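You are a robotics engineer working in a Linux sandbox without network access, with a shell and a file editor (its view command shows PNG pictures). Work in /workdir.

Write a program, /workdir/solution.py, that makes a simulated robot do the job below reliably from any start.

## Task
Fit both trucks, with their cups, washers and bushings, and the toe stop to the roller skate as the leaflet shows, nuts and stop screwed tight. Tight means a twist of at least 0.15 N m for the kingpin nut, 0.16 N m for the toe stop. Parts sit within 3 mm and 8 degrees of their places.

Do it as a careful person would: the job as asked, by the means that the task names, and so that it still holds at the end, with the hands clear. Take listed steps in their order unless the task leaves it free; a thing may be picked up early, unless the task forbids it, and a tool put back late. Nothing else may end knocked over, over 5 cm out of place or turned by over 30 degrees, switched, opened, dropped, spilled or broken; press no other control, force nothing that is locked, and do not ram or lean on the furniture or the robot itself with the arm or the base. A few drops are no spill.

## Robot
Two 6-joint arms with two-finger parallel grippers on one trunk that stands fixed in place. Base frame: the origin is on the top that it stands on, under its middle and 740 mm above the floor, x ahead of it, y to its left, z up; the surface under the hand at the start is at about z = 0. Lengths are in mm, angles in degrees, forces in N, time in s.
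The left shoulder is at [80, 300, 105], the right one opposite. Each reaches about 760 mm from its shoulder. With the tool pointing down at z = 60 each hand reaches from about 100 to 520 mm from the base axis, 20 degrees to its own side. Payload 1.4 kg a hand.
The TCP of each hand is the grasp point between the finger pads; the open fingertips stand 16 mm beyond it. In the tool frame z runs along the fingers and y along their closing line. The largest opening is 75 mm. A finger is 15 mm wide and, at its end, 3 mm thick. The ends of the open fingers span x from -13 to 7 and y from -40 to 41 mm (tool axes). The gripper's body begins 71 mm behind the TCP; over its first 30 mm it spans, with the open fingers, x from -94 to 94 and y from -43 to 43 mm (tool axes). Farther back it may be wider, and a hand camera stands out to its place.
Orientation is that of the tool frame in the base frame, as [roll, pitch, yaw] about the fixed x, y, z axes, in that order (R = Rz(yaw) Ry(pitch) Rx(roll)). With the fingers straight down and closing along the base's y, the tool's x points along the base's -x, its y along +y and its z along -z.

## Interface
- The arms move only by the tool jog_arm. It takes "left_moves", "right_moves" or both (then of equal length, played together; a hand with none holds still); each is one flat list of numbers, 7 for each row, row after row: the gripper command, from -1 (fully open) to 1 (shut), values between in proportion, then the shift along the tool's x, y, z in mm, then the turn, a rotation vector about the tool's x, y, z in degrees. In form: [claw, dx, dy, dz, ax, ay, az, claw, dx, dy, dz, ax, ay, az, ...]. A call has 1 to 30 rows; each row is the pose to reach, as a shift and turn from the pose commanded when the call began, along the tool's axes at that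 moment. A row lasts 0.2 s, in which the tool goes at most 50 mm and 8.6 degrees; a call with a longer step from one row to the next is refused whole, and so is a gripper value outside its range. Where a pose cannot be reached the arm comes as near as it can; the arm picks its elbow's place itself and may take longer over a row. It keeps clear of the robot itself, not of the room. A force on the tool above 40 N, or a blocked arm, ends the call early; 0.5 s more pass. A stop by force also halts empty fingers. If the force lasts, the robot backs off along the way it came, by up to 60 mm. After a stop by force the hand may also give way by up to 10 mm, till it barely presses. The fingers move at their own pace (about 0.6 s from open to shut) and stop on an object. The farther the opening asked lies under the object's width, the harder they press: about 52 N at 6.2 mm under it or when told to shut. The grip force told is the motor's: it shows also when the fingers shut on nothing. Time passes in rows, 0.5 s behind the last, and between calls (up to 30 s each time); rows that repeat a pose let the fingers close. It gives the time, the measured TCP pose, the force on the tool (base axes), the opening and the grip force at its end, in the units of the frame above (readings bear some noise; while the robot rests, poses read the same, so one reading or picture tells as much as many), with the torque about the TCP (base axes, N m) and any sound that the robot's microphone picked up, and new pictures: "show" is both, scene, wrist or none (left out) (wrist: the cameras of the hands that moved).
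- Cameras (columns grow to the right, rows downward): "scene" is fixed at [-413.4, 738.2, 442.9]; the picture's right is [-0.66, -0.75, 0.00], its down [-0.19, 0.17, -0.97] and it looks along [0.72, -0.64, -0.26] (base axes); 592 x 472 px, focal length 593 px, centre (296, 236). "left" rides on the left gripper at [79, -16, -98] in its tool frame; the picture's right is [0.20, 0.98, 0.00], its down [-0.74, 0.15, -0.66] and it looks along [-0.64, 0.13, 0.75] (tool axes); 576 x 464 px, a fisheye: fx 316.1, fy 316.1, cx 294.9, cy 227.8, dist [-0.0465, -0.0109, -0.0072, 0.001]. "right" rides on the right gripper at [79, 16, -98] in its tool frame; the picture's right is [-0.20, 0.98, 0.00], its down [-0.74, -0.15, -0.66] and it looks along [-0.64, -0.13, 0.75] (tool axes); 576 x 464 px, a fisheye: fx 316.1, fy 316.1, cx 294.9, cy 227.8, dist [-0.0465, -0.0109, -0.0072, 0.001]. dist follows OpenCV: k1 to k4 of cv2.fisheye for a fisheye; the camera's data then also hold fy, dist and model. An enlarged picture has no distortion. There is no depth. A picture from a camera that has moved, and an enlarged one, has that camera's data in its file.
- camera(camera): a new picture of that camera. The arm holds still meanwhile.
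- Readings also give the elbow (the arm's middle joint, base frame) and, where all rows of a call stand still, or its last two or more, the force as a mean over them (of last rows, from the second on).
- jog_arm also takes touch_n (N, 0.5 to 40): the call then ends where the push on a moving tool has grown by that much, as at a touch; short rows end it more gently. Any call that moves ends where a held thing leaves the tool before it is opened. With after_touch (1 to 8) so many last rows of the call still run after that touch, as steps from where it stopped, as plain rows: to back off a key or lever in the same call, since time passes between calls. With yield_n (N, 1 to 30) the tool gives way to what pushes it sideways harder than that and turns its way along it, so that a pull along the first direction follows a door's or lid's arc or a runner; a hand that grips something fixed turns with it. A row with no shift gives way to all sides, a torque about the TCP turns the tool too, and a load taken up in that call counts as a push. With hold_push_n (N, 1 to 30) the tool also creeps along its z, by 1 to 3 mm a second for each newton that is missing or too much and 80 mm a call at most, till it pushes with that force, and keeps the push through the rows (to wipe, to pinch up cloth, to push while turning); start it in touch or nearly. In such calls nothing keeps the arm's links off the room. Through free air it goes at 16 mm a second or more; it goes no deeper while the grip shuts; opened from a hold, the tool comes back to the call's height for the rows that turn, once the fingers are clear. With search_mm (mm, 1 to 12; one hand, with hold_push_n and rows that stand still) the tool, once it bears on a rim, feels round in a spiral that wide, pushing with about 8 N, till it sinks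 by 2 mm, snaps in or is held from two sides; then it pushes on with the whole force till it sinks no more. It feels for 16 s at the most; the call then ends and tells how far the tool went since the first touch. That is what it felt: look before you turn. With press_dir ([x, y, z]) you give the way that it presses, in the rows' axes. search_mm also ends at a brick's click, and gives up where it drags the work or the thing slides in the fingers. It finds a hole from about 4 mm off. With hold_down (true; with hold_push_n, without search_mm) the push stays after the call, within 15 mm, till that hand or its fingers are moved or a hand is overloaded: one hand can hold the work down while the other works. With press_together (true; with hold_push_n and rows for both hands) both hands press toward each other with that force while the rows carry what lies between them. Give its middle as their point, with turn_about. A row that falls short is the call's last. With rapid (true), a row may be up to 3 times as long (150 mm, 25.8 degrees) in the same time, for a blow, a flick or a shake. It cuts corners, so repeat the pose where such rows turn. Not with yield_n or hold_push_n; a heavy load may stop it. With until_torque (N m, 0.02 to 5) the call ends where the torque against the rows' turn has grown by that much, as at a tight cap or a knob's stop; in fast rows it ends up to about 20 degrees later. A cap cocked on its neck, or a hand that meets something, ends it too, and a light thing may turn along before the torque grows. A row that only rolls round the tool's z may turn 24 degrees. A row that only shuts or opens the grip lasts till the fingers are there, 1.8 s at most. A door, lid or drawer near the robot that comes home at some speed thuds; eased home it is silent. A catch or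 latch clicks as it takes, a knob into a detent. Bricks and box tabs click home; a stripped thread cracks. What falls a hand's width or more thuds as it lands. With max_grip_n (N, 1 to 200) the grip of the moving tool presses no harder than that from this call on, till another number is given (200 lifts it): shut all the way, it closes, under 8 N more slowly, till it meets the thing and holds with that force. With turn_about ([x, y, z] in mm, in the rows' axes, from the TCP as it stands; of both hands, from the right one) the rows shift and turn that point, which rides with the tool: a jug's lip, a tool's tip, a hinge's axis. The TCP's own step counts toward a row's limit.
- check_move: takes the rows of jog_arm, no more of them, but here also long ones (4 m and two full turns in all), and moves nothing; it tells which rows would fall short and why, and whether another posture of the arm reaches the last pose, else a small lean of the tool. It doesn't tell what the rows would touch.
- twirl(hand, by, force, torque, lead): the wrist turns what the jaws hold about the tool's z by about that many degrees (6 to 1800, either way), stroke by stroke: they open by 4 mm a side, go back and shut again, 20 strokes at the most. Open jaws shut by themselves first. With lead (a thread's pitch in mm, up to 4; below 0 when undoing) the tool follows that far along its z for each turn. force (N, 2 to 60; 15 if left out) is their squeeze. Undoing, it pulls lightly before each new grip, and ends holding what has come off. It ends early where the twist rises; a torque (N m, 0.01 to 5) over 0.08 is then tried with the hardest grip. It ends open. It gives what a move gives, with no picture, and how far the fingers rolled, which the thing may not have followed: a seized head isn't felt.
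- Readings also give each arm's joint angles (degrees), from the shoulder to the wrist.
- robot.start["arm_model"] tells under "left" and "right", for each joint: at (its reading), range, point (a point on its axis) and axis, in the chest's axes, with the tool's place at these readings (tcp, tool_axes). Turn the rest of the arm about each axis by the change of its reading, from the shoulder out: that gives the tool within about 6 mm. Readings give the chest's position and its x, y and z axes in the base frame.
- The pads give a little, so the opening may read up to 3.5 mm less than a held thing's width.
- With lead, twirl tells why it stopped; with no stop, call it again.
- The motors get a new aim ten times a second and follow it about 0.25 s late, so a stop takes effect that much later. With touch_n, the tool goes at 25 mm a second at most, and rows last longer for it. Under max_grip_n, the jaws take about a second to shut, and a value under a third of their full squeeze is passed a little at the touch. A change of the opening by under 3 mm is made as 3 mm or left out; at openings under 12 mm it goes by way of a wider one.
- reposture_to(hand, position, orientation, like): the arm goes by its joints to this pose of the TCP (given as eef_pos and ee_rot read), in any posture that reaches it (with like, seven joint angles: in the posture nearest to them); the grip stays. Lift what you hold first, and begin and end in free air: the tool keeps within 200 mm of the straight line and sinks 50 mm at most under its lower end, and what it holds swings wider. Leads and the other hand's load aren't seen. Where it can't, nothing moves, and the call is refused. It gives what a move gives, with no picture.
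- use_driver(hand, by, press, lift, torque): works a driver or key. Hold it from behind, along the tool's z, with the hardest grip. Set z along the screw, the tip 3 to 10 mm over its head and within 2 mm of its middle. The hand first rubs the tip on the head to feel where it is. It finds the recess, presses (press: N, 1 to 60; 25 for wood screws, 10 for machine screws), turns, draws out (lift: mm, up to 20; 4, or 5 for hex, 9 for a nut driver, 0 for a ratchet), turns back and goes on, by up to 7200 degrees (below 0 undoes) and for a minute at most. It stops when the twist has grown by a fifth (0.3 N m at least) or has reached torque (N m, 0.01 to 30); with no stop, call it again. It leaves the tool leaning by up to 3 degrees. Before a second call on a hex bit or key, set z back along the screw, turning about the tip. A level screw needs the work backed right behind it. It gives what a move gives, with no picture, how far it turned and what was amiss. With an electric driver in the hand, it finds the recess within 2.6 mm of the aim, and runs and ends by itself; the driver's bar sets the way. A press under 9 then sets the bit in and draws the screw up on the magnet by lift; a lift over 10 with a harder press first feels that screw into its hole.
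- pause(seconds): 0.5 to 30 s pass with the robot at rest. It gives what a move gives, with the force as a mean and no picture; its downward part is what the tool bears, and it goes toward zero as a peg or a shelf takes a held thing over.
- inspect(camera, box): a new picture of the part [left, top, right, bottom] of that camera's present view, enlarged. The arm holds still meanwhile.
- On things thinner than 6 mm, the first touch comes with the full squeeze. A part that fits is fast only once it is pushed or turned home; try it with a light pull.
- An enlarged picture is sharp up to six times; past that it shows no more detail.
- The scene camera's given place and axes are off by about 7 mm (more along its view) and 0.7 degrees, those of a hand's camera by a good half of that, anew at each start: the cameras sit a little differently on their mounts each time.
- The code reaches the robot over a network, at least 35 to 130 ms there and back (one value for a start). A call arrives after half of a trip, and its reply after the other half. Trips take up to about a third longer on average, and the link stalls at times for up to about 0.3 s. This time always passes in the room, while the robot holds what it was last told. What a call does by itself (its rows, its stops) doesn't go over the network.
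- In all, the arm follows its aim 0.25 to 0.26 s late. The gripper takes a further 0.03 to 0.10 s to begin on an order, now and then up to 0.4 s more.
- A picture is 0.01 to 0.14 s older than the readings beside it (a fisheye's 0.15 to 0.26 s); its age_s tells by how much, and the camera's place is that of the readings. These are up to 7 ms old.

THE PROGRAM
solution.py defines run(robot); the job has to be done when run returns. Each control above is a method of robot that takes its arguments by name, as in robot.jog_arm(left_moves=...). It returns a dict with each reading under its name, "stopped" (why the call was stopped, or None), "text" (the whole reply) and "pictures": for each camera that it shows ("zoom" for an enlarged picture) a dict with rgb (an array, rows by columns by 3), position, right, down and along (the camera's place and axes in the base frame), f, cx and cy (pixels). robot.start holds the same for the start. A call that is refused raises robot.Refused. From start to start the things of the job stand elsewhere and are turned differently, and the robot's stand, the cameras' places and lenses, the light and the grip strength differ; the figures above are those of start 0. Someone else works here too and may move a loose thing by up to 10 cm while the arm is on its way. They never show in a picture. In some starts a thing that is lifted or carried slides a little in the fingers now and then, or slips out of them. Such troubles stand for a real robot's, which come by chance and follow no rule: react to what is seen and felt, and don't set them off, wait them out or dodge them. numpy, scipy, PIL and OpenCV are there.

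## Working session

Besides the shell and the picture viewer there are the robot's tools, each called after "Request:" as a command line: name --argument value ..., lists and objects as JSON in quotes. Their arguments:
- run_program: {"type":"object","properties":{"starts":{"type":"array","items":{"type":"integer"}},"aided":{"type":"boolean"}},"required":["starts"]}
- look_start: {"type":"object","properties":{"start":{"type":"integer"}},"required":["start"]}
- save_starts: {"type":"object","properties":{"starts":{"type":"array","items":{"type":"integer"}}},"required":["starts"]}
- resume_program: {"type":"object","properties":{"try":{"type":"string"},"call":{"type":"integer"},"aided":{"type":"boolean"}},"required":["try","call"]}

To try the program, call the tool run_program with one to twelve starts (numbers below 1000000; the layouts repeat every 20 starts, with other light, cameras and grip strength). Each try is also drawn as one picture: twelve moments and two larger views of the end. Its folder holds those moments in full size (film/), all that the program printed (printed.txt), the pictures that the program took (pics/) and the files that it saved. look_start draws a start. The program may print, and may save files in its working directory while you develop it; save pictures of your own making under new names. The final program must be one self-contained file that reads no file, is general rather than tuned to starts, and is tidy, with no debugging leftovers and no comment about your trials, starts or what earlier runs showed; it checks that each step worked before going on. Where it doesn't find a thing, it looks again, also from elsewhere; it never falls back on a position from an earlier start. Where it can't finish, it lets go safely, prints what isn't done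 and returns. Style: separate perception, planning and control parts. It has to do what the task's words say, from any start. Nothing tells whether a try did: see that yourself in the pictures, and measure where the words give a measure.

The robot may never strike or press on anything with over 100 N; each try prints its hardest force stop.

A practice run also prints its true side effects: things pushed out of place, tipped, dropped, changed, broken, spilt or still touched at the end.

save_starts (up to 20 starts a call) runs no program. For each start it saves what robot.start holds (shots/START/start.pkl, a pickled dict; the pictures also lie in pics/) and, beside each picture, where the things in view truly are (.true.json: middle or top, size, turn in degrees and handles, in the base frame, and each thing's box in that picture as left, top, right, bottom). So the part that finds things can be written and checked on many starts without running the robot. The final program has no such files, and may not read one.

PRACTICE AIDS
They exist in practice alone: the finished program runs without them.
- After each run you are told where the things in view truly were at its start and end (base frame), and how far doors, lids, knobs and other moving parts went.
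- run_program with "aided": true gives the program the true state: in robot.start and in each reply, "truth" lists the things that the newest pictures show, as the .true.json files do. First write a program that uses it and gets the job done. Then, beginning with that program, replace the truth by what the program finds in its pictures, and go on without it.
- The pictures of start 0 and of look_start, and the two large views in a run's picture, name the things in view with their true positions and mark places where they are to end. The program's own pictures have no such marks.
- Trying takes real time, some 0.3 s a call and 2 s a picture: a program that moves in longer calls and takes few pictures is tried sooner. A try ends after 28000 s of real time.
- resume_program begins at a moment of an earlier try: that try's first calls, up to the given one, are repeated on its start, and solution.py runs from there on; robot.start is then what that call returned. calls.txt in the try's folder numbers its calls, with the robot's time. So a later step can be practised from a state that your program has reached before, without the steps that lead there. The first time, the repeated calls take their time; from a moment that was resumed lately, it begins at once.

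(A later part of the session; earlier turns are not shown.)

```bash
cd /workdir && cat src/j_job.py src/i_scout.py
```

```text
SQUEEZE = {CUP: 25, WASHER: 25, BUSHING: 20, TRUCK: 200, NUT: 200, STOP: 25}
PITCH, TIGHT = 1.25, 0.24


class Fitter:
    """Takes parts, brings them to the skate and screws them on."""

    def __init__(self, robot):
        self.world = World(robot.start)
        self.planner = Planner(self.world)
        self.rig = Rig(robot, self.world, self.planner)
        self.scout = Scout(self.world, self.planner, self.rig)
        self.hold = Hold()

    def approach(self, hold, opening=None):
        """Brings the hand over a hold, and has a look."""
        arm, T = hold.arm, hold.pose @ hold.grip.pose
        postures = arm.solve(np.array([raised(T, hold.lift, way_out(T)), T]))
        self.rig.make_way(arm, postures)
        self.rig.travel(arm, postures[0], opening)
        arm.lag = np.zeros(6)
        self.scout.look(arm)

    def pick(self, part, hold):
        arm, rig, grip = hold.arm, self.rig, hold.grip
        part.frame.T, self.hold = hold.pose, hold
        self.approach(hold, hold.opening)
        for high, low, pace in ((hold.lift, 20, 14), (20, 0, 4)):
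            self.scout.confirm(arm, part, high == hold.lift)
            part.frame.T = nearest_twin(part.kind, part.frame.T, hold.pose)
            T = part.frame.T @ grip.pose
            if not self.planner.still_free(hold, part, T):
                raise Trouble(f"something is in the way of a {part.kind.name}")
            rig.slide(arm, T, high, low, pace, way_out(T))
            rig.trim(arm, raised(T, low, way_out(T)), 1.0)
        if part.kind is WASHER and apply(grip.pose, TIP_CORNERS)[:, 2].min() > -WASHER.half:
            rig.slide(arm, T, 0, -3, 1.5)
        rig.grip(arm, 0, max_grip_n=SQUEEZE[part.kind])
        self.check_grip(arm)
        part.attach(arm.tool)
        arm.held, part.frame.T[1, 3] = part, inverse(grip.pose)[1, 3]
        rig.slide(arm, T, 0, 20, 7, way_out(T))
        rig.slide(arm, T, 20, hold.lift, 16, way_out(T))
        self.check_grip(arm)

    def check_grip(self, arm):
        if not -5 < arm.gap - self.hold.grip.width < 2.5:
            raise Trouble(f"the {arm.name} hand doesn't hold the part as it should")

    def let_go(self, arm, opening):
        part, arm.held = arm.held, None
        part.attach(None)
        self.rig.grip(arm, opening)
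        return part

    def put_down(self, hold):
        arm, part, T = hold.arm, hold.arm.held, hold.pose @ hold.grip.pose
        self.approach(hold)
        self.check_grip(arm)
        T = raised(T, max(lowest(hold.pose, part.kind.beads) - lowest(T @ part.frame.T, part.kind.beads), 0))
        self.rig.slide(arm, T, hold.lift, 12, 14, way_out(T))
        self.rig.trim(arm, raised(T, 12, way_out(T)), 1.5)
        self.rig.slide(arm, T, 12, -0.5, 3, way_out(T))
        self.let_go(arm, hold.opening).frame.T = hold.pose
        self.rig.slide(arm, T, 0, hold.lift, 10, way_out(T))
        self.scout.look(arm)
        self.scout.confirm(arm, part, True)

    def nudge(self, part):
        """Pushes a part out of a tight spot, if that can be done. It is then to be sought anew."""
        hold, rig, believed = self.planner.nudging(part), self.rig, part.centre
        if hold:
            self.approach(hold, hold.opening)
            self.scout.confirm(hold.arm, part, True)
            T, ahead = shift(part.centre - believed) @ hold.pose @ hold.grip.pose, hold.pose[:3, 0]
            rig.slide(hold.arm, T, hold.lift, 12, 14)
            rig.trim(hold.arm, raised(T, 12))
            rig.slide(hold.arm, T, 12, 0)
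            rig.slide(hold.arm, T, 0, NUDGE, 3, ahead)
            rig.slide(hold.arm, raised(T, NUDGE, ahead), 0, hold.lift, 10)
        self.scout.lose(part)

    def fetch(self, seat):
        """Takes up a part in a grip that suits its seat, if need be after laying it down otherwise."""
        kind, world = seat.kind, self.world
        for _ in range(4):
            self.scout.search(lambda: world.missing(kind) <= 0, 6)
            if not self.scout.search(lambda: world.loose(kind), 14):
                self.scout.start_afresh(150)
                raise Trouble(f"no {kind.name} is to be found")
            parts = sorted(world.loose(kind), key=lambda part: norm(part.centre - seat.pose[:3, 3]))
            if parts[0].centre[2] > SKATE_TOP - 20:
                parts = parts[:1]
            elif kind is TRUCK:
                parts = [max(parts, key=lambda part: part.centre[1] * seat.pose[1, 3])]
            part, hold = self.planner.fetching(parts, seat)
            if not hold:
                self.nudge(part)
                raise Trouble(f"a {kind.name} lay where it can't be gripped")
            self.pick(part, hold)
            if hold.then.grip is None:
                return hold.arm
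            self.put_down(hold.then)
        raise Trouble(f"a {kind.name} can't be turned the right way")

    def measure(self, arms, part, seat, sweep_mm, heights=()):
        """Fits a part in the hand or on the skate, also trying these heights; gives the arms that see it."""
        middle = (part.centre + (*seat.pose[:2, 3], SKATE[2, 3] + 12)) / 2
        views = {arm: self.rig.close_up(arm, middle, 70 if part.kind is TRUCK else 48) for arm in arms}
        if part.frame.parent:
            R = block_diag(*[part.frame.T[:3, :3]] * 2)
            part.frame.expect(part.frame.T, R.T @ np.diag(np.square([3, 6, 3, 2, 1, 2])) @ R)
        else:
            part.doubt(3, 2, 1, 2.5)
        before = part.frame.T
        guesses = [before] + [nearest_twin(part.kind, seat.at(height), before) for height in heights]
        for sweep, enough in ((sweep_mm, 0.28), (14, 0.2 if part.frame.parent else 0.25)):
            supports = self.world.find_at_skate(part, views, sweep, guesses)
            seeing = [arm for arm, support in supports.items() if support > enough]
            if seeing or not supports:
                break
            part.frame.T, guesses = before, [before]
            for arm in arms:
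                arm.refresh()
        return seeing

    def watch(self, arm, part, seat, postures, heights=()):
        """Brings the other hand's camera, clear of this arm's postures, to where it sees a part at a seat.

        Gives both arms if that worked.
        """
        other = self.world.other(arm)
        spots = seat.at(seat.entry + 6)[:3, 3] + [7 * heading(a) + EZ * z for a in range(0, 360, 60) for z in (-18, -2)]
        scene = [entry for entry in self.world.scene() if other.tool not in entry[1].chain()]
        for _ in range(4):
            q = self.planner.watching(other, postures, scene, spots, spots.mean(0) - arm.camera.world[:3, 3])
            with contextlib.suppress(Trouble):
                if q is not None:
                    self.rig.travel(other, q, WIDE_OPEN)
                    if other in self.measure([arm, other], part, seat, 6, heights):
                        return [arm, other]
            if arm.held:
                self.check_grip(arm)
        return []

    @staticmethod
    def seated_tool(part, seat, near):
        """The tool's pose, as near to a given one as may be, at which the part that it holds is in its seat."""
        return nearest_twin(part.kind, seat.pose, near @ part.frame.T) @ inverse(part.frame.T)

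    @staticmethod
    def offset(part, seat):
        """How far a part is beside its seat, and how far over it."""
        return norm((part.centre - seat.pose[:3, 3])[:2]), part.centre[2] - seat.pose[2, 3]

    def enter(self, arms, seat, T):
        """Lines the held part up by sight and lowers it onto its pin or into its hole.

        Gives the tool's pose for the seated part, and how far over that the tool has stopped.
        """
        arm, part, rig = arms[0], arms[0].held, self.rig
        inside, depth = (2, 0.8) if part.kind is CUP else (max(seat.release, seat.entry - 7), 2.5)
        for _ in range(3):
            for look in range(5):
                T = self.seated_tool(part, seat, T)
                if not self.planner.fits_at(arm, seat, T):
                    raise Trouble(f"the {seat.name} has slipped in the hand")
                rig.settle(arm, raised(T, seat.entry + 3))
                self.check_grip(arm)
                if not self.measure(arms, part, seat, 0):
                    raise Trouble(f"the {seat.name} isn't to be seen in the hand")
                if self.offset(part, seat)[0] < 0.6 + 0.05 * look and part.axis[2] > 0.998:
                    break
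            T = self.seated_tool(part, seat, T)
            rig.slide(arm, T, seat.entry + 3, inside, 2)
            self.check_grip(arm)
            self.measure(arms, part, seat, 7)
            beside, over = self.offset(part, seat)
            if beside < 2.5 and over < seat.entry - depth:
                return T, inside
            rig.slide(arm, T, inside, seat.entry + 10)
            self.measure(arms, part, seat, 6)
        raise Trouble(f"the {seat.name} doesn't go on")

    def aim_pivot(self, arms, seat, T, height):
        """Lowers a truck on its pin till its pivot is just over the cup, and lines these two up."""
        arm, part, over_cup = arms[0], arms[0].held, 16
        self.rig.slide(arm, T, height, over_cup, 3)
        for _ in range(3):
            self.measure(arms, part, seat, 0)
            T = self.seated_tool(part, seat, T)
            if norm((apply(part.frame.world, PIVOT) - apply(seat.pose, PIVOT))[:2]) < 1:
                break
            self.rig.trim(arm, raised(T, over_cup), 0.3)
        return T, over_cup

    def twist_in(self, arm, seat, T):
        """Turns a cup to and fro in the mouth of its socket, pushing ever harder, till it has sunk."""
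        mouth, level, angles = seat.entry - 2, arm.tool.T[2, 3], np.linspace(0, CUP_TWIST, 16)
        self.rig.make_way(arm, self.arc(arm, seat, T, angles[::5]))
        for push, part_turn in zip((6, 6, 10, 10, 16, 16, 24, 24), np.tile(np.r_[angles, angles[::-1]], 2).reshape(8, -1)):
            postures = self.arc(arm, seat, raised(T, mouth - 2), part_turn)
            self.rig.follow(arm, [q + overshoot(arm.side, q, -push * EZ) for q in postures])
            self.rig.follow(arm, [arm.q + overshoot(arm.side, arm.q, -EZ)])
            if arm.tool.T[2, 3] < min(level - 4.2, T[2, 3] + 2) or arm.tool.T[2, 3] < T[2, 3] + 0.7:
                break
        return turn(-EZ * part_turn[-1], seat.pose[:3, 3]) @ T

    def place(self, arm, seat):
        part, rig, width = arm.held, self.rig, self.hold.grip.width
        plan = self.planner.placing(arm, inverse(part.frame.T), width, seat, 3) or self.hold.then
        T = plan.pose @ inverse(part.frame.T)
        rig.travel(arm, arm.solve(raised(T, seat.entry + 15)))
        arm.lag = np.zeros(6)
        rig.settle(arm, raised(T, seat.entry + 12), 10)
        postures = arm.solve(raised(T, np.array([[seat.release], [seat.entry + 15]])))
        arms = self.watch(arm, part, seat, postures) or self.measure([arm], part, seat, 6) or [arm]
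        T, height = self.enter(arms, seat, T)
        if part.kind is TRUCK:
            T, height = self.aim_pivot(arms, seat, T, height)
        if part.kind is CUP:
            T, arms = self.twist_in(arm, seat, T), [arm]
        elif height > seat.release:
            rig.slide(arm, T, height, seat.release, 3)
        if seat.threaded:
            angle = max(self.planner.swing(arm, seat, T, width + 7)[0][len(BEARINGS) // 2], 0)
            postures = self.arc(arm, seat, raised(T, seat.release + 1), np.arange(0, angle + 1, 6))
            rig.make_way(arm, postures[::3])
            rig.follow(arm, postures)
            T, arms = turn(-EZ * angle, seat.pose[:3, 3]) @ T, [arm]
        self.let_go(arm, width + 7)
        part.frame.T = nearest_twin(part.kind, seat.at((seat.release + 3) * seat.threaded), part.frame.T)
        rig.slide(arm, T, seat.release, seat.entry + 15, 8)
        self.check_seat(arms, part, seat)

    def check_seat(self, arms, part, seat):
        """Marks a part that was let go as seated, if it is seen there."""
        heights = np.arange(5, seat.entry + 1, 6)
        seen = self.measure(arms, part, seat, 3, heights) or self.watch(arms[0], part, seat, arms[0].q, heights)
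        beside, over = self.offset(part, seat)
        if not seen or over < -4:
            self.scout.lose(part)
            raise Trouble(f"the {seat.name} isn't in its place")
        if beside > 3 or over > (2.8 if part.kind in (CUP, TRUCK) else seat.entry - 2):
            raise Trouble(f"the {seat.name} doesn't sit right")
        part.seat = seat

    @staticmethod
    def arc(arm, seat, T, angles):
        """Postures that take the tool clockwise round a seat."""
        return list(arm.solve(np.array([turn(-EZ * angle, seat.pose[:3, 3]) @ T for angle in angles])))

    @staticmethod
    def turned(arm, T):
        """How far the tool has gone clockwise from a pose."""
        return -rotvec(arm.tool.T[:3, :3] @ T[:3, :3].T)[2]

    def stroke(self, arm, seat, T, angle, limit=None):
        """Opens, goes back to the pose T, grips and turns: at once, or step by step till the twist passes a limit.

        Gives the twist at its end.
        """
        eased = 0.5 - 0.5 * np.cos(np.linspace(0.5, np.pi - 0.5, 8)) / np.cos(0.5)
        back = self.turned(arm, T) * eased[::-1]
        ahead = np.zeros(3) if limit else angle * eased
        stop = self.rig.play(arm, self.arc(arm, seat, T, np.r_[back, ahead]),
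                             [2 * seat.kind.radius + 13] * len(back) + [0] * len(ahead),
                             rapid=True, max_grip_n=SQUEEZE[seat.kind])
        for reached in np.arange(12, angle + 1, 12):
            if limit and not stop and (reached == 12 or arm.torque[2] < limit):
                stop = self.rig.play(arm, self.arc(arm, seat, T, [reached - 6, reached]))
        if stop or abs(arm.gap + 1 - 2 * seat.kind.radius) > 4:
            raise Trouble(f"the {seat.name} couldn't be turned: {stop or 'the fingers missed it'}")
        return arm.torque[2]

    def tighten(self, part):
        """Screws a part down in quick strokes, then in slow ones until two in a row meet the twist asked for."""
        seat, rig = part.seat, self.rig
        angle, arm, T = self.planner.screwing(seat)
        if angle < 30:
            raise Trouble(f"there is no room to turn the {seat.name}")
        height, advance = self.offset(part, seat)[1], PITCH * angle / 360
        postures = np.array(self.arc(arm, seat, raised(T, height), np.linspace(0, angle, 7)))
        rig.make_way(arm, postures)
        halfway = turn(-EZ * angle / 2, seat.pose[:3, 3]) @ T
        rig.travel(arm, arm.solve(raised(halfway, height + 25)), 2 * seat.kind.radius + 13)
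        arm.lag, arms, drags, met, former = np.zeros(6), [arm], [0.07], [], np.inf
        self.measure(arms, part, seat, 3)
        rig.slide(arm, halfway, height + 25, height, 8)
        while True:
            if not self.measure(arms, part, seat, 2):
                arms = self.watch(arm, part, seat, postures) or [arm]
            height = max(self.offset(part, seat)[1], -0.5)
            if met[-2:] == [True, True]:
                break
            if height > former - 0.5 or len(met) > 14:
                raise Trouble(f"the {seat.name} doesn't get tight")
            count = 0 if any(met) else min(int((height - 0.6) / advance), 8)
            former = height if count > 5 else np.inf
            for _ in range(count):
                height -= advance
                drags.append(self.stroke(arm, seat, raised(T, height), angle))
            if count < 4:
                limit = np.median(drags) + TIGHT
                met.append(self.stroke(arm, seat, raised(T, height), angle, limit) >= limit)
            part.frame.T = nearest_twin(part.kind, seat.at(height), part.frame.T)
        rig.grip(arm, 2 * seat.kind.radius + 13, 1)
        rig.follow(arm, self.arc(arm, seat, raised(T, height), np.linspace(self.turned(arm, T), angle / 2, 6)))
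        rig.slide(arm, halfway, height, 30, 8)
        if height > 2.5:
            raise Trouble(f"the {seat.name} jams before it is down")

    def recover(self, seat=None):
        """Lifts the hands clear and puts down what they still hold. What has slipped out may have dropped into its seat."""
        for arm in self.world.arms:
            part, over_seat = arm.held, False
            if part and (arm.gap < min(self.hold.grip.width - 5, 2) or arm.tool.T[2, 3] < 55):
                over_seat = seat and self.offset(part, seat)[0] < 20
                self.let_go(arm, self.hold.opening)
                if over_seat:
                    part.frame.T = nearest_twin(part.kind, seat.pose, part.frame.T)
                else:
                    self.scout.lose(part)
            elif not part and arm.opening == 0:
                self.rig.grip(arm, arm.gap + 10)
            with contextlib.suppress(Trouble):
                self.rig.rise(arm)
            if over_seat:
                self.check_seat([arm], part, seat)
        for arm in self.world.arms:
            if arm.held:
                leaves = (self.planner.leaving(arm, arm.held, self.hold.grip, T) for T in self.planner.rests(arm.held)[:60])
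                self.put_down(min(filter(None, leaves), default=self.hold))

    def fit(self, seat):
        """Does one step of the leaflet, with fresh attempts after troubles."""
        self.planner.failed = []
        for attempt in range(12):
            try:
                if attempt:
                    self.recover(seat)
                if not any(part.seat is seat for part in self.world.parts):
                    self.place(self.fetch(seat), seat)
                if seat.threaded:
                    self.tighten(next(part for part in self.world.parts if part.seat is seat))
                return
            except MISHAPS as trouble:
                print(f"Fitting the {seat.name}: {trouble}.")
                self.planner.failed += filter(None, [self.hold])
        raise Trouble(f"the {seat.name} couldn't be fitted")

    def withdraw(self):
        with contextlib.suppress(*MISHAPS):
            self.recover()
        for arm in 2 * self.world.arms:
            with contextlib.suppress(Trouble):
                self.rig.make_way(arm, arm.q)


def run(robot):
    fitter, steps = Fitter(robot), seats()
    try:
        fitter.scout.find_board(robot.start)
        fitter.scout.search(lambda: fitter.world.missing(*KIT) <= 0, 14)
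        while steps:
            fitter.fit(steps[0])
            steps.pop(0)
    except MISHAPS as trouble:
        print(f"Stopping, as {trouble}.")
    fitter.withdraw()
    print("Not done: " + ", ".join(seat.name for seat in steps) + "." if steps else "All parts are fitted and tight.")


GROUND = np.stack(np.meshgrid(np.arange(-400, 361, 20), np.arange(-560, 561, 20), 15.0), -1).reshape(-1, 3)
GROUND = np.r_[GROUND, list(itertools.product((-30, -10, 10, 30), range(-100, 101, 20), [SKATE_TOP + 8]))]
PAINTS = {"pink": (STOP,), "yellow": (BUSHING,), "steel": (CUP, WASHER)}
LOOKALIKES = {STOP: (TRUCK,), BUSHING: (NUT,)}


class Scout:
    """Looks for the board and the parts.

    `interest` tells where on the GROUND it still pays to look, and `fallen` what kind may lie on the skate.
    """

    def __init__(self, world, planner, rig):
        self.world, self.planner, self.rig, self.fallen = world, planner, rig, None
        self.start_afresh(50)

    def start_afresh(self, spread_mm):
        self.interest = np.exp(-norm(np.maximum(np.abs(GROUND[:, :2]) - MAT_HALF - 20, 0)) / spread_mm)
        self.dismissed = []

    def find_board(self, start):
        world, rig = self.world, self.rig
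        nominal = {arm: arm.camera.T for arm in world.arms}
        for arm in world.arms:
            world.find_mount(arm, [Picture(start["pictures"][arm.name], arm.camera)], nominal[arm])
        for swing in (0, 12, -12):
            for arm in world.arms:
                rig.follow(arm, [OVERVIEW + (swing, 0, 0, 0, 0, 0)] * 2)
            pictures = {arm: rig.picture(arm) for arm in world.arms}
            if world.find_board(pictures) > 300:
                break
        else:
            raise Trouble("the board isn't to be seen")
        for arm, picture in pictures.items():
            world.find_cast(arm, picture)
            world.find_mount(arm, [rig.close_up(arm, arm.tool.T[:3, 3], 50), picture], nominal[arm])
            world.find_hand(arm, picture)
            world.find_cast(arm, picture)
        for arm, picture in pictures.items():
            self.notice(arm, picture)

    def look(self, arm):
        picture = self.rig.picture(arm)
        self.world.find_hand(arm, picture)
        self.notice(arm, picture)

    def search(self, found, views):
        """Looks round from up to so many places until found()."""
        for _ in range(views):
            if found():
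                break
            options = [(*self.planner.searching(arm, GROUND, self.interest), arm) for arm in self.world.arms]
            q, gain, arm = max(options, key=lambda option: option[1])
            if gain > 0:
                with contextlib.suppress(Trouble):
                    self.rig.travel(arm, q, WIDE_OPEN)
                    self.look(arm)
        return found()

    def suspect(self, place, spread_mm):
        self.interest = np.maximum(self.interest, np.exp(-norm((GROUND - place)[:, :2]) / spread_mm))

    def lose(self, part):
        self.suspect(part.centre, 120)
        self.world.parts.remove(part)
        self.dismissed = []
        if part.centre[2] > SKATE_TOP and (np.abs(part.centre[:2]) < (110, 180)).all():
            self.fallen = part.kind

    def notice(self, arm, picture):
        """Strikes off the parts that a picture shows to be gone, and looks closely at what is new in it."""
        world = self.world
        if self.fallen and world.missing(self.fallen) <= 0:
            self.fallen = None
        spotter = Spotter(world, picture, bool(self.fallen))
        if spotter.gone:
            for part in spotter.gone:
                self.lose(part)
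            spotter = Spotter(world, picture, bool(self.fallen))
        self.interest *= 1 - 0.9 * world.view_quality(arm, [arm.camera.world], GROUND)[0]
        if world.missing(WASHER) > 0:
            self.check_pegs(arm)
        for paint, kinds in PAINTS.items():
            if paint == "steel" and world.missing(*kinds) > 0:
                spotter = Spotter(world, picture, bool(self.fallen))
            for place, area in spotter.spots(paint):
                if any(part.covers(place) for part in world.parts):
                    continue
                axle, share = spotter.axle(place) if paint == "pink" else (None, 0)
                if share > 0.62:
                    view = self.rig.close_up(arm, axle[:3, 3], 100)
                    self.adopt(view, place, *identify_truck(world.scene(), view, axle))
                elif area < (2200 if paint == "pink" else 1100) and self.worth_a_look(place, kinds):
                    view = self.rig.close_up(arm, place, 45)
                    self.adopt(view, place, *identify_round(world.scene(), view, place, kinds))

    def worth_a_look(self, place, kinds):
        looks = sum(norm(place - other) < 20 for other in self.dismissed)
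        return looks < ((0, 2) if CUP in kinds else (1, 4))[self.world.missing(*kinds, *LOOKALIKES.get(kinds[0], ())) > 0]

    def check_pegs(self, arm):
        places = np.array(WASHER_PEGS)[:, :3, 3] + EZ * 23.2
        for place, quality in zip(places, self.world.view_quality(arm, [arm.camera.world], places)[0]):
            if quality > 0.3 and not any(part.covers(place) for part in self.world.parts):
                if self.worth_a_look(place, PAINTS["steel"]):
                    view = self.rig.close_up(arm, place, 35)
                    self.adopt(view, place, *best_match(self.world.scene(), view, [Part(WASHER, shift(place))], 8, (2, 2, 4, 1)))

    def adopt(self, view, place, part, support):
        if support < (0.5 if part.kind is WASHER else 0.42):
            self.dismissed.append(place)
            if part.kind not in PAINTS["steel"]:
                self.suspect(place, 30)
            return
        for other in self.world.loose(*KIT):
            if norm(other.centre - part.centre) < 12 or (other.kind is part.kind and other.covers(part.centre)):
                self.world.parts.remove(other)
        self.world.parts.append(part)
        self.classify(part, view)

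    def classify(self, part, view):
        if part.kind in (NUT, BUSHING):
            part.nut_odds += nut_odds(self.world.scene(part), view, part)
            self.world.sort_rings()

    def confirm(self, arm, part, afresh):
        """Fits a loose part from close by; raises Trouble if it isn't what and where it was thought to be."""
        world, kind, before = self.world, part.kind, part.frame.T
        if part not in world.parts:
            raise Trouble(f"a {kind.name} was moved")
        view = self.rig.close_up(arm, part.centre, 90 if kind is TRUCK else kind.radius + 24)
        part.doubt(*((3, 3, 4, 2) if kind is TRUCK else (1.5, 1.5, 4, 1)))
        support = world.find_part(part, [view], 8)
        if afresh and part.centre[2] < 60:
            scene = world.scene(part)
            other, rival = (identify_truck(scene, view, part.frame.T @ shift(AXLE[:3, 3])) if kind is TRUCK else
                            identify_round(scene, view, part.centre, [kind]))
            if rival > max(support + 0.04, 0.3):
                part.frame.T, support = nearest_twin(kind, other.frame.T, before), rival
        if support < (0.34 if afresh and kind in PAINTS["steel"] else 0.22):
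            self.lose(part)
            raise Trouble(f"a {kind.name} was moved")
        self.classify(part, view)
        change = to_twist(inverse(before) @ part.frame.T)
        if part.kind is not kind or norm(change[:3]) > 8 or norm(change[3:]) > 8:
            raise Trouble(f"a {kind.name} lies otherwise than it seemed")
```

```bash
cd /workdir && cat src/g_plan.py src/e_x_spot.py
```

```text
class Seat:
    """Where a part is to end. Over its `pose`, the part first meets the skate at the height `entry`
    and is let go at the height `release`."""

    def __init__(self, name, kind, base, height, entry, release):
        self.name, self.kind, self.pose = name, kind, base @ shift(EZ * height)
        self.entry, self.release = entry - height, release - height
        self.threaded = kind in (NUT, STOP)

    def at(self, height):
        return shift(EZ * height) @ self.pose


def seats():
    """The leaflet's steps, in their order."""
    axles = [pin @ turn(EZ * yaw) for pin, yaw in zip(PINS, (90, -90))]
    layers = [("cup", CUP, SOCKETS, 7.9, SOCKET_TOP + 7.9, 7.4),
              ("lower washer", WASHER, PINS, 5.2, PIN_TOP + 1.2, 30),
              ("lower bushing", BUSHING, PINS, 12.4, PIN_TOP + 6, 30),
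              ("truck", TRUCK, axles, 21, PIN_TOP + 2.6, 20),
              ("upper bushing", BUSHING, PINS, 29.6, PIN_TOP + 6, 44),
              ("upper washer", WASHER, PINS, 36.8, PIN_TOP + 1.2, 45),
              ("nut", NUT, PINS, 43.5, PIN_TOP + 5.5, 48.1)]
    return [Seat(f"{end} {name}", kind, base, *heights) for name, kind, bases, *heights in layers
            for end, base in zip(("rear", "front"), bases)] + [Seat("toe stop", STOP, BOSS, 29.1, BOSS_TOP + 19, 31.1)]


LEANS = np.array([-75, -60, -45, -30, -15, 0, 12, 22, 28, 34, 40, 46, 53, 62, 75, 88])
BEARINGS = np.arange(-180, 180, 6)
LIFT, LOW_LIFT, NUDGE, CUP_TWIST = 85.0, 52.0, 60.0, 48
OVERVIEW = np.array([0, -30, 110, 84, 85, 0.0])
PARKINGS = np.array([(swing, *bends, 90, 0.0) for swing in (-10, -30, -55, -80, -110)
                     for bends in ((0, 95, 75), (-30, 110, 75), (-35, 85, 60), (20, 55, 70))])


class Grip:
    """The tool's pose in a part's frame. The pads are over `spot`, and the fingertips as low as it is."""

    def __init__(self, spot, bearing, lean, width, cost, roll=0):
        T = pose(aim(bearing, lean, roll)) @ shift(-PAD)
        self.pose = shift(spot - EZ * place_beads(T, TIP_CORNERS)[..., 2:].min(-2)) @ T
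        self.lean, self.width, self.cost = lean, width, cost


@functools.cache
def grips(kind):
    """The ways to hold a part, cheapest first. Round parts take these turned about z as well."""
    if kind is TRUCK:
        found = [Grip((x, 0, -4), 180, lean, 15, abs(lean - 58) / 20)
                 for lean, x in ((44, 41.8), (50, 41.7), (56, 41.5), (64, 41.1), (75, 40.3), (88, 39))]
        found += [Grip((x, 0, z), 0, -lean, 15, 3)
                  for lean, x, z in ((55, 37.5, -9), (65, 39, -8), (75, 40.5, -3), (88, 39.5, -3))]
        found += [Grip((38.3, 0, -1), bearing, sign * lean, 15, 3)
                  for lean in (100, 110, 120) for bearing, sign in ((180, 1), (0, -1))]
        found += [Grip((27.6, 0, 3.6), bearing, lean, 23, 1 + abs(lean - 38) / 20)
                  for lean in LEANS[abs(LEANS) < 50] for bearing in (-90, 90)]
    else:
        offsets = ((0, 0), (0, 2), (-3, 0), (3, 0)) + ((0, 5.3),) * (kind is WASHER)
        found = [Grip((x, 0, kind.grip_floor + z), 0, lean, 2 * kind.radius, (abs(x) + z) / 3 + abs(lean - 38) / 20)
                 for lean in LEANS for x, z in offsets]
        if not kind.two_sided:
            found += [Grip((0, 0, kind.half - 12), 0, lean, 2 * kind.radius, 4) for lean in range(120, 241, 15)]
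        if kind is not STOP:
            found += [Grip((0, 0, 0), 0, 90, 2 * kind.half, 5, roll) for roll in (-90, 90)]
    return sorted(found, key=lambda grip: grip.cost)


class Hold:
    """A way for an arm to take or leave a part whose `pose` is turned so that the grip applies to it.

    The hand comes down from the height `lift`, and `then` is the hold at which it will let go.
    """

    def __init__(self, cost=np.inf, arm=None, pose=None, grip=None, opening=None, lift=None, then=None):
        self.cost, self.arm, self.pose, self.grip = cost, arm, pose, grip
        self.opening, self.lift, self.then = opening, lift, then

    def __lt__(self, other):
        return self.cost < other.cost

    def __bool__(self):
        return self.arm is not None


def spins(kind, degrees=BEARINGS):
    return ORIGIN[None] if kind is TRUCK else pose(rot(np.asarray(degrees)[:, None] * EZ))


def swings(cost):
    """How far one can turn clockwise from each of BEARINGS before the cost is infinite."""
    angles = np.full(len(cost), -6)
    for i in np.tile(np.flatnonzero(np.isfinite(cost)), 2):
        angles[i] = angles[i - 1] + 6
    return angles


def raised(T, height, way=EZ):
    return shift(way * height) @ T


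def way_out(T):
    """The most upward direction that is square to the line on which the fingers close."""
    closing = T[..., :3, 1]
    return unit(EZ - closing * closing[..., 2:])


class Planner:
    """Chooses grips, postures and viewpoints, shunning holds like those that have `failed`."""

    def __init__(self, world):
        self.world, self.rng = world, np.random.default_rng(0)
        self.failed = []

    def space(self, arm, gap=None, target=None, at=None, other=None, clutter=0.0, parts=True):
        """`target` is a part that the fingers may touch, put `at` a pose; `other` are postures of the other arm;
        things not yet seen may lie anywhere up to the height `clutter`."""
        obstacles = FIXTURES + [slab(ORIGIN, (-700, -900, -50), (500, 900, clutter))] * bool(clutter)
        for part in self.world.parts:
            if part is target:
                obstacles += [(at @ T, half) for T, half in part.kind.guards if at is not None]
            elif not part.frame.parent and (parts or part.seat):
                obstacles += [(part.frame.T @ T, half) for T, half in part.kind.bulk]
        return Space(arm, obstacles, () if other is None else self.world.other(arm).body(other), gap)

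    @staticmethod
    def strain(space, stages, leeway=0.0):
        """What it costs to take the tool through poses of shape (stages, choices, 4, 4); infinite where it can't."""
        stages = np.array(stages)
        cost, ends = np.full(stages.shape[1], np.inf), stages[[0, -1]]
        alive = np.flatnonzero(slack(backward(space.arm.side, inverse(space.base) @ ends)).min(0) > -3)
        if len(alive):
            gaps = space.hand_clearance(stages[:, alive].reshape(-1, 4, 4), 2.0)
            alive = alive[gaps.reshape(len(stages), -1).min(0) > 0.3 - leeway]
        if len(alive):
            T = ends[:, alive].reshape(-1, 4, 4)
            q = space.arm.solve(T, 2)
            room, gaps = slack(q), space.arm_gaps(q).min(0)
            each = ramp(room, 13, 3) + ramp(gaps, 20, 3) + 3 * ramp(gaps, 12, 3)
            each += 2 * ramp(space.things.clearance(T, space.hand, 10.0), 10, 0)
            each += ramp(space.arm.side * (space.base[1, 3] - T[:, 1, 3]), 0, 150)
            cost[alive] = np.where((room > 4.5 - leeway) & (gaps > 4 - leeway), each, np.inf).reshape(2, -1).sum(0)
        return cost

    def placing(self, arm, in_part, width, seat, leeway=0.0):
        """How best to bring a part to its seat with the tool at the pose `in_part`."""
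        space = self.space(arm, parts=False)
        space.hand = hand_beads(arm.side, width + 6)
        poses = seat.pose @ spins(seat.kind)
        cost = self.strain(space, [raised(poses @ in_part, h) for h in (seat.release, seat.entry, seat.entry + 18)], leeway)
        if seat.threaded:
            cost = np.where(swings(cost) >= 24, cost / 2 + 80 / np.clip(swings(cost), 1, 90), np.inf)
        else:
            cost = np.where(swings(cost) >= CUP_TWIST * (seat.kind is CUP), cost, np.inf)
            cost += np.abs(arm.solve(poses @ in_part)[:, 4] - 90) / 30
        return Hold(cost.min(), arm, poses[cost.argmin()]) if np.isfinite(cost.min()) else Hold()

    def swing(self, arm, seat, T, opening):
        """For the tool's pose T at a seat, turned by each of BEARINGS, how far it can swing clockwise."""
        space = self.space(arm, parts=False)
        space.hand = hand_beads(arm.side, opening)
        poses = seat.pose @ spins(seat.kind) @ inverse(seat.pose) @ T
        return swings(self.strain(space, [raised(poses, h) for h in (0, 8)], -0.7)), poses

    def screwing(self, seat):
        """The longest stroke at a seat that can be entered halfway, as its angle, the arm, and the tool's first pose."""
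        options = []
        for arm, lean in itertools.product(self.world.arms, (46, 52, 58)):
            grip = Grip((0, 0, seat.kind.grip_floor), 0, lean, 2 * seat.kind.radius, 0)
            angles, poses = self.swing(arm, seat, seat.pose @ grip.pose, grip.width + 13)
            angle = min(angles.max(), 114)
            first = angles.argmax() - (angles.max() - angle) // 12
            if slack(arm.solve(raised(poses[first - angle // 12], 40))) < 3:
                angle = 0
            merit = angle + angles.max() / 10 - abs(lean - 52) + self.rng.uniform(0, 10 * len(self.failed))
            options.append((merit, angle, arm, poses[first]))
        return max(options, key=lambda option: option[0])[1:]

    def holding(self, space, kind, T, grip, limit=np.inf):
        """The cheapest way, under a limit, to have the fingers round a part that lies at T."""
        faces = [T @ turn(EX * flip) for flip in (0, 180)[:1 + kind.two_sided]]
        poses = np.concatenate([T @ spins(kind, np.arctan2(T[2, 1], T[2, 0]) / DEG + BEARINGS[::2]) for T in faces])
        tools = poses @ grip.pose
        level = (np.abs(tools[:, 2, 1]) < 0.55) & (tools[:, 2, 2] < -0.3)
        poses, tools, best = poses[level], tools[level], Hold(limit)
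        low = LIFT if kind is TRUCK and T[2, 2] > 0.7 else LOW_LIFT
        for margin, lift, extra in ((14, LIFT, 0), (10, low, 1.2), (7, low, 2)):
            if len(tools) and grip.cost + extra < best.cost:
                space.hand = hand_beads(space.arm.side, grip.width + margin)
                cost = self.strain(space, [raised(tools, h, way_out(tools)) for h in (0, 6, 12, 20, 35, 50, lift)])
                cost += 6 * np.abs(tools[:, 2, 1]) + grip.cost + extra
                for hold in self.failed:
                    cost += 3 * (hold.arm is space.arm) * ramp(norm(to_twist(inverse(hold.pose @ hold.grip.pose) @ tools)), 60, 0)
                best = min(best, Hold(cost.min(), space.arm, poses[cost.argmin()], grip, grip.width + margin, lift))
        return best or Hold()

    def still_free(self, hold, part, T):
        """Whether the hand can still go down to the pose T round a part that has been measured anew."""
        space = self.space(hold.arm, hold.opening, part, part.frame.T)
        poses = raised(T, np.arange(0, hold.lift, 8)[:, None], way_out(T))
        return space.things.clearance(poses, space.hand).min() > -2

    def fits_at(self, arm, seat, T):
        """Whether the hand has room to come down to a seat with the pose T."""
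        space = self.space(arm, parts=False)
        space.hand = hand_beads(arm.side, arm.gap)
        return np.isfinite(self.strain(space, [raised(T[None], h) for h in (seat.release, seat.entry + 10)], 4)[0])

    def picking(self, part, T, onward):
        """The cheapest way to take a part from the pose T, where `onward(arm, grip)` is the hold that follows."""
        best = Hold()
        for arm in self.world.arms:
            space = self.space(arm, target=part, at=T)
            for grip in grips(part.kind):
                then = grip.cost < best.cost and onward(arm, grip)
                hold = then and self.holding(space, part.kind, T, grip, best.cost - then.cost)
                if hold:
                    best, hold.then, hold.cost = hold, then, hold.cost + then.cost
        return best

    def rests(self, part, side=0):
        """Poses, in no order, in which a part can lie on free and even ground; on one side only, if given."""
        kind, count = part.kind, 1500
        places = self.rng.uniform((-200, -450, 0), (110, 450, 0), (count, 3))
        places[:, 2] = floor_level(places)
        if kind is TRUCK:
            lying = np.array([shift(EZ * height) @ turn(-EY * tilt) @ shift(-AXLE[:3, 3])
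                              for tilt, height in ((26, 27), (58, 38))[:1 + int(part.axis[2] < 0.3)]])
        else:
            axes = {WASHER: [EZ], STOP: [EX, unit(EX - EZ / 4), unit(EX - EZ / 4), -EZ]}.get(kind, [EZ, EX, unit(EX - EZ / 4)])
            lying = np.array([pose(rot_onto(EZ, axis), EZ * kind.drop(axis)) for axis in axes])
        poses = pose(rot(self.rng.uniform(0, 360, (count, 1)) * EZ), places) @ lying[np.arange(count) % len(lying)]
        around = place_beads(poses, kind.beads)[:, :, None] + 35 * heading(np.arange(0, 360, 45))
        even = (floor_level(around) == places[:, 2, None, None]).all((1, 2)) & (places[:, 1] * side > -60)
        room = self.space(self.world.arms[0], target=part).things.clearance(poses, kind.beads)
        return poses[even & (room > (10 if kind is TRUCK else 25))]

    def leaving(self, arm, part, grip, T):
        return self.holding(self.space(arm, target=part, at=T), part.kind, T, grip)

    def detour(self, part, seat, to_seat):
        """A way to move a part to where it is easier to take; failing that, to turn it as far as may be."""
        takes = sorted(filter(None, (self.leaving(arm, part, grip, part.frame.T)
                                     for arm in self.world.arms for grip in grips(part.kind))))
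        takes = list({(take.arm, take.grip.lean, take.grip.pose[:3, 1].round().tobytes()): take for take in takes[::-1]}.values())
        found, rests = [], self.rests(part, np.sign(seat.pose[1, 3]) * (part.kind is TRUCK))[:150]

        def moves(T, extra):
            leaves = ((take, self.leaving(take.arm, part, take.grip, T)) for take in takes)
            return min((Hold(take.cost + leave.cost + extra, take.arm, take.pose, take.grip, take.opening, take.lift, leave)
                        for take, leave in leaves if leave), default=Hold())

        for T in rests:
            onward = takes and len(found) < 6 and self.picking(part, T, to_seat)
            found += filter(None, [onward and moves(T, onward.cost)])
        if not found:
            found = [moves(T, 400 - norm(rotvec(T[:3, :3].T @ part.frame.T[:3, :3])) * (part.kind is TRUCK) - 50 * T[2, 2])
                     for T in rests[:30]]
        return min(filter(None, found), default=Hold())

    def fetching(self, parts, seat):
        """The part to take and the hold for it. The hold that follows is at the seat if it has no grip."""
        to_seat = functools.cache(lambda arm, grip: self.placing(arm, grip.pose, grip.width, seat))
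        options = [(self.picking(part, part.frame.T, to_seat), part) for part in parts]
        for part in parts:
            if min(hold for hold, _ in options).cost > (14 if part is parts[0] else 100):
                options.append((self.detour(part, seat, to_seat), part))
        return min(options, key=lambda option: option[0])[::-1]

    def nudging(self, part):
        """A hold beside a part from which the fingertips can push it, along the hold's x, to where it has more room."""
        draws, best = self.rng.uniform(0, (360, 360, 45, 360), (6000, 4)), Hold()
        targets = self.rng.choice(place_beads(part.frame.T, part.kind.beads[:2]), len(draws))
        poses = pose(rot(draws[:, :1] * EZ), targets)
        path = np.array([raised(part.frame.T, NUDGE * share, poses[:, :3, 0]) for share in (0.4, 0.7, 1)])
        places, spot = path[..., :3, 3], (-part.kind.beads[0, 3] - 14, 0, -min(part.kind.half / 2, 3))
        bases = apply(self.world.calibration.base, np.array([shoulder(-1), shoulder(1)]))
        room = self.space(self.world.arms[0], target=part).things.clearance(path.reshape(-1, 4, 4), part.kind.beads)
        reach = norm((places[-1, :, None] - bases)[..., :2]).min(1).clip(0, 300 if part.kind is TRUCK else 170)
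        worth = room.reshape(3, -1).mean(0) / 5 + reach / 8
        worth[(floor_level(places) > floor_level(part.centre)).any(0)] = -np.inf
        tools = poses @ Grip(spot, *draws.T[1:3], 0, 0, draws[:, 3]).pose
        stages = np.array([raised(tools, NUDGE * share, poses[:, :3, 0]) for share in np.linspace(0, 1, 5)])
        for arm in self.world.arms:
            cost = self.strain(self.space(arm, 6), [raised(tools, height) for height in (0, 25, LOW_LIFT)])
            cost += self.strain(self.space(arm, 6, part), [*stages[::-1], *[raised(stages[-1], h) for h in (25, LOW_LIFT)]])
            cost += draws[:, 2] / 20 - worth
            i = cost.argmin()
            best = min(best, Hold(cost[i], arm, poses[i], Grip(spot, *draws[i, 1:3], 6, 0, draws[i, 3]), 6, LOW_LIFT))
        return best

    def viewpoints(self, space, target, elevations, distances, count=4000):
        """Free postures in which the arm's camera has the target beside its fingers, and the camera's poses."""
        arm, draw = space.arm, lambda low, high: self.rng.uniform(low, high, (count, 1))
        R = rot(draw(0, 360) * EZ) @ rot((90 + draw(*elevations)) * EY)
        eyes = target - R[:, :, 2] * draw(*distances)
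        cameras = pose(R @ rot(draw(0, 360) * EZ) @ rot(draw(-18, 18) * EY - draw(17, 26) * EX), eyes)
        T = cameras @ inverse(arm.camera.T)
        chosen = np.flatnonzero(slack(backward(arm.side, inverse(space.base) @ T)) > 3)[:300]
        if not len(chosen):
            return np.zeros((0, 6)), cameras[:0]
        q = arm.solve(T[chosen])
        free = (slack(q) > 3) & (space.clearance(q) > 18)
        return q[free], cameras[chosen][free]

    def parking(self, arm, worker_postures):
        """The posture that best keeps an arm out of the other's way, and the gap that it leaves."""
        gaps = np.minimum(self.space(arm, other=worker_postures, clutter=CLUTTER).clearance(PARKINGS), 25)
        return PARKINGS[(gaps > gaps.max() - 2).argmax()], gaps.max()

    def searching(self, arm, points, interest):
        """The posture, high over whatever may lie about, that shows the most of interest, and how much that is."""
        space = self.space(arm, WIDE_OPEN, other=self.world.other(arm).q, clutter=CLUTTER)
        likely = points[self.rng.choice(len(points), 4000, p=interest / interest.sum())]
        q, cameras = self.viewpoints(space, likely, (30, 90), (230, 420))
        if not len(q):
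            return None, 0.0
        gains = self.world.view_quality(arm, cameras, likely[:300]).mean(1) / (1 + norm(q - arm.q) / 400)
        return q[gains.argmax()], gains.max()

    def watching(self, arm, worker_postures, scene, spots, across):
        """A posture from which the arm sees these spots, as nearly square to `across` as it can."""
        target = spots.mean(0)
        space = self.space(arm, WIDE_OPEN, other=worker_postures, clutter=CLUTTER)
        q, cameras = self.viewpoints(space, target, (8, 40), (150, 250), 8000)
        solids, costs = solids_of(scene), []
        for eye in cameras[:, :3, 3]:
            depth, which = cast_rays(solids, eye, unit(spots - eye))
            hidden = depth < norm(spots - eye) - [22 * (solids[i][0].paint != "finger") for i in which]
            sight = unit(target - eye)
            costs.append(8 * hidden.mean() + 4 * (unit(sight[:2]) @ unit(across[:2])) ** 2 + 3 * abs(sight[2] + 0.35)
                         + norm(target - eye) / 100)
        return q[np.argmin(costs)] if costs else None


class Spotter:
    """Finds what may be loose parts, other than the known ones, in a wide picture."""

    def __init__(self, world, picture, skate_too):
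        self.picture, solids, uv = picture, solids_of(world.scene()), picture.grid(2)
        solids += solids_of([(SURROUNDINGS, world.bench), *[link for arm in world.arms for link in arm.links()]])
        self.depth, which = render(picture, picture.camera, solids, uv)
        paints = np.array([solid.paint for solid, _, _ in solids] + ["any"])[which]
        inside = picture.shows(picture.rays(uv), 1)
        camera = picture.camera.world
        height = camera[2, 3] + np.minimum(self.depth, 600) * (picture.rays(uv) @ camera[2, :3])
        self.skate = np.isin(paints, ("black", "sole")) & (height > SKATE_TOP - 6) & skate_too
        ground = (np.isin(which, (0, 1, 2)) | self.skate) & inside & (self.depth < 600)
        ground = cv2.erode(np.uint8(ground), np.ones((3, 3))) > 0
        owners = np.array([frame for _, frame, _ in solids] + [None])[which]
        ground &= cv2.dilate(np.uint8(np.isin(paints, ("yellow", "pink", "steel"))), np.ones((7, 7))) == 0
        colours = picture.colours(picture.rgb[::2, ::2])
        yellow, pink = (likeness(paint, *colours) > 0.5 for paint in ("yellow", "pink"))
        steep = norm(np.stack(np.gradient(np.log(picture.rgb.mean(-1) + 15)), -1))
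        steep = cv2.dilate(steep, np.ones((2, 2)))[::2, ::2] > 0.055
        table, raised_ground = (cv2.erode(np.uint8(np.isin(which, k)), np.ones((5, 5))) > 0 for k in ((0,), (1,)))
        raised_ground |= cv2.erode(np.uint8(paints == "black"), np.ones((7, 7))) > 0
        plain = (raised_ground & steep) | (table & (likeness("wood", *colours) < 0.5))
        plain &= cv2.dilate(np.uint8(yellow | pink), np.ones((7, 7))) == 0
        self.masks = {"yellow": yellow & ground, "pink": pink & ground, "steel": plain & ground}
        self.gone = []
        for part in world.loose(BUSHING, NUT, STOP, TRUCK):
            painted = (owners == part.frame) & (paints != "steel") & inside & (self.depth < 450)
            if painted.sum() > 60 and (yellow | pink)[painted].mean() < (0.6 if part.kind is TRUCK else 0.2):
                self.gone.append(part)
        self.wheel_signs = np.float32(np.where(pink, np.where(ground, 1, 0.5), -1) * inside
                                      * ~np.isin(paints, ("finger", "teal", "sole", "pink")))

    def spots(self, paint):
        """The places and areas (square mm) of patches of a paint, largest first."""
        mask = cv2.morphologyEx(np.uint8(self.masks[paint]), cv2.MORPH_CLOSE, np.ones((3, 3)))
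        count, labels, _, middles = cv2.connectedComponentsWithStats(mask)
        areas = np.bincount(labels.ravel(), np.minimum(2 * self.depth / self.picture.focal[0], 5).ravel() ** 2)
        aloft = np.bincount(labels.ravel(), self.skate.ravel() - 0.3) > 0
        levels = np.where(aloft, SKATE_TOP, 8) + (25 if paint == "pink" else 8)
        return [(self.picture.on_level(2 * middles[i], levels[i]), areas[i])
                for i in np.argsort(-areas) if i > 0 and areas[i] > 50]

    def axle(self, place):
        """The best pose for a truck's axle with a wheel near a place, and the share of the wheels that is pink."""
        rims = np.concatenate([np.c_[heading(np.arange(0, 360, 30))[:, :2] * 25, np.full(12, along)]
                               for along in (-67, -43, 43, 67)])[:, [0, 2, 1]]
        rng, count = np.random.default_rng(0), 1500
        yaw = rng.uniform(0, 360, count)
        guesses = np.c_[np.zeros(count), yaw, place + heading(yaw + 90) * rng.uniform(0, 60, (count, 1))]
        for scatter in (2.5, 1.5, 1, 0.6, 0.3):
            guesses = guesses + scatter * rng.standard_normal((count, 5)) * (1, 3, 3, 3, 1.5)
            guesses[:, 0], guesses[:, 4] = guesses[:, 0].clip(-7, 7), guesses[:, 4].clip(27, 42)
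            T = pose(rot(guesses[:, 1:2] * EZ) @ rot(guesses[:, :1] * EX), guesses[:, 2:])
            uv = np.float32(self.picture.project(place_beads(T, rims)) / 2)
            shares = cv2.remap(self.wheel_signs, uv[..., 0], uv[..., 1], cv2.INTER_LINEAR).mean(1)
            guesses = np.repeat(guesses[np.argsort(-shares)[:count // 30]], 30, 0)
        return T[shares.argmax()], shares.max()


def resting_poses(kind, picture, place):
    """The ways in which a round part may lie where the picture shows this place."""
    axes = [EZ, *heading(np.arange(0, 180, 15)), *unit(heading(np.arange(0, 360, 30)) + EZ)]
    if kind is WASHER:
        axes = axes[:1]
    elif not kind.two_sided:
        axes += [-axis for axis in axes[:13]]
    levels = (SKATE_TOP,) if place[2] > SKATE_TOP - 20 else (0, MAT_TOP, STAND_TOP)
    poses = [pose(rot_onto(EZ, axis), picture.on_level(picture.project(place), level + kind.drop(axis)))
             for axis in axes for level in levels]
    return [T for T in poses if supported(kind, T, 12)] or poses


def nearest_twin(kind, T, wanted):
    """Of the poses in which a part looks as it does at T, the nearest to a wanted one."""
    if kind is TRUCK:
        return T
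    axis = T[:3, 2] * (np.sign(T[:3, 2] @ wanted[:3, 2] + 1e-9) if kind.two_sided else 1)
    return pose(rot_onto(wanted[:3, 2], axis) @ wanted[:3, :3], T[:3, 3])


def supported(kind, T, leeway):
    """Whether a round part has a floor under it, give or take `leeway` sideways."""
    levels = floor_level(T[:3, 3] + leeway * heading(np.arange(0, 360, 45)))
    return np.abs(levels - T[2, 3] + kind.drop(T[:3, 2])).min() < 5.5


def best_match(scene, picture, guesses, sweep_mm, doubt):
    """Of some guessed parts, the one that a close-up bears out best, fitted, and the share of its edges seen."""
    scale, scene = picture.scale(guesses[0].centre), visible_scene(scene, picture)

    def with_part(part):
        return scene + [(part.kind.shape, part.frame)]

    merits = [Outline(picture, with_part(part), [part.frame], 8).sweep(sweep_mm * scale)[1] for part in guesses]
    upright = [i for i, part in enumerate(guesses) if part.axis[2] == 1]
    results = []
    for part in (guesses[i] for i in {*np.argsort(merits)[-6:], *upright}):
        part.doubt(*doubt)
        fit = Fit([picture], with_part(part), [part.frame], None, sweep_mm * scale, (int(2.5 * scale + 4), 8, 4), 12, 6)
        merit = (fit.outlines[0].hits - 0.25) @ fit.outlines[0].weight
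        likely = part.kind is TRUCK or supported(part.kind, part.frame.T, 3)
        shown = ramp(6 * len(fit.outlines[0].uv) / scale / part.kind.radius, 1.5, 4.5)
        results.append((merit * (1 if likely else 0.6), part, shown * fit.support(part.frame)))
    return max(results, key=lambda result: result[0])[1:]


def visible_scene(scene, picture):
    """The scene without the solids that the picture doesn't show."""
    solids = solids_of(scene)
    return [([solids[i][0]], solids[i][1]) for i in np.unique(render(picture, picture.camera, solids, picture.grid(12))[1])
            if i >= 0]


def identify_round(scene, picture, place, kinds):
    guesses = [Part(kind, T) for kind in kinds for T in resting_poses(kind, picture, place)]
    return best_match(scene, picture, guesses, 15, (6, 6, 8, 1.5))


def identify_truck(scene, picture, axle):
    """Fits the wheels first, then tries the hanger on either side at all angles about the axle."""
    wheels, scale = Frame(axle @ shift(-AXLE[:3, 3]), (4, 0.01, 5, 6, 6, 6)), picture.scale(axle[:3, 3])
    Fit([picture], scene + [(TRUCK.shape[1:2] + TRUCK.shape[-2:], wheels)], [wheels], None, 0,
        (int(9 * scale), int(4 * scale), 5), 24, 6)
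    level = wheels.T @ turn(EY * np.arctan2(wheels.T[2, 0], wheels.T[2, 2]) / DEG, AXLE[:3, 3])
    guesses = [Part(TRUCK, level @ turn(EZ * yaw, AXLE[:3, 3]) @ turn(-EY * roll, AXLE[:3, 3]))
               for yaw in (0, 180) for roll in range(-10, 140, 9)]
    return best_match(scene, picture, guesses, 1.5, (4, 2, 3, 3))


def facets(scene, picture, part):
    """How far (mm) a ring's rims swell and shrink twelve times round, as those of a nut do."""
    outline = Outline(picture, scene, [part.frame], 2)
    local, scale = apply(inverse(part.frame.world), outline.points), picture.scale(part.centre)
    offsets, merits = outline.search(int(0.8 * scale) + 1, 1)
    gain = (outline.gain @ part.frame.world[:3, :2] * unit(local[:, :2])).sum(1)
    angle, waves = np.arctan2(local[:, 1], local[:, 0]), []
    for outer, upper in itertools.product((False, True), repeat=2):
        rows = ((norm(local[:, :2]) > 8) == outer) & (local[:, 2] * (2 * upper - 1) > 4.5) & (merits[:, 0] > 0.2)
        if rows.sum() > 30:
            smooth = np.concatenate([f(np.outer(angle[rows], range(5))) for f in (np.cos, np.sin)], 1) * gain[rows, None]
            rest = offsets[rows, 0] - smooth @ np.linalg.lstsq(smooth, offsets[rows, 0], rcond=1e-3)[0]
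            waves.append((np.clip(rest / gain[rows], -0.25, 0.25) * np.exp(12j * angle[rows]), gain[rows] ** 2 * (0.4 + 0.6 * outer)))
    if not waves:
        return 0.0
    wave, weight = (np.concatenate(each) for each in zip(*waves))
    return 2 * abs(wave @ weight) / weight.sum()


def nut_odds(scene, picture, ring):
    """The log odds that a close-up shows a nut, which is flatter, more angular and paler than a bushing."""
    scale, fitted = picture.scale(ring.centre), []
    for kind in (BUSHING, NUT):
        part = Part(kind, ring.frame.T)
        part.doubt(4, 4, 8, 4)
        fit = Fit([picture], scene + [(kind.shape, part.frame)], [part.frame], None, 0, (int(scale + 4), 4), 12, 3)
        fitted.append((fit.support(part.frame), part))
    part = max(fitted, key=lambda each: each[0])[1]
    scene = scene + [(part.kind.shape, part.frame)]
    solids, uv = solids_of(scene), picture.project(part.centre) + np.mgrid[-14:14:50j, -14:14:50j].T * scale
    own = cv2.erode(np.uint8(render(picture, picture.camera, solids, uv)[1] == len(solids) - 1), np.ones((3, 3)))
    if not own.any():
        return 0.0
    rgb = picture.sample(uv)[own > 0]
    pallor = min(np.percentile(rgb[:, 2] / (rgb[:, 1] + 0.1), 20) * np.exp(picture.cast[1]), 0.32)
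    odds = 60 * facets(scene, picture, part) + 29 * (fitted[1][0] - fitted[0][0]) + 38 * pallor - 0.023 * rgb.mean() - 8
    return np.clip(odds, -8, 8)
```

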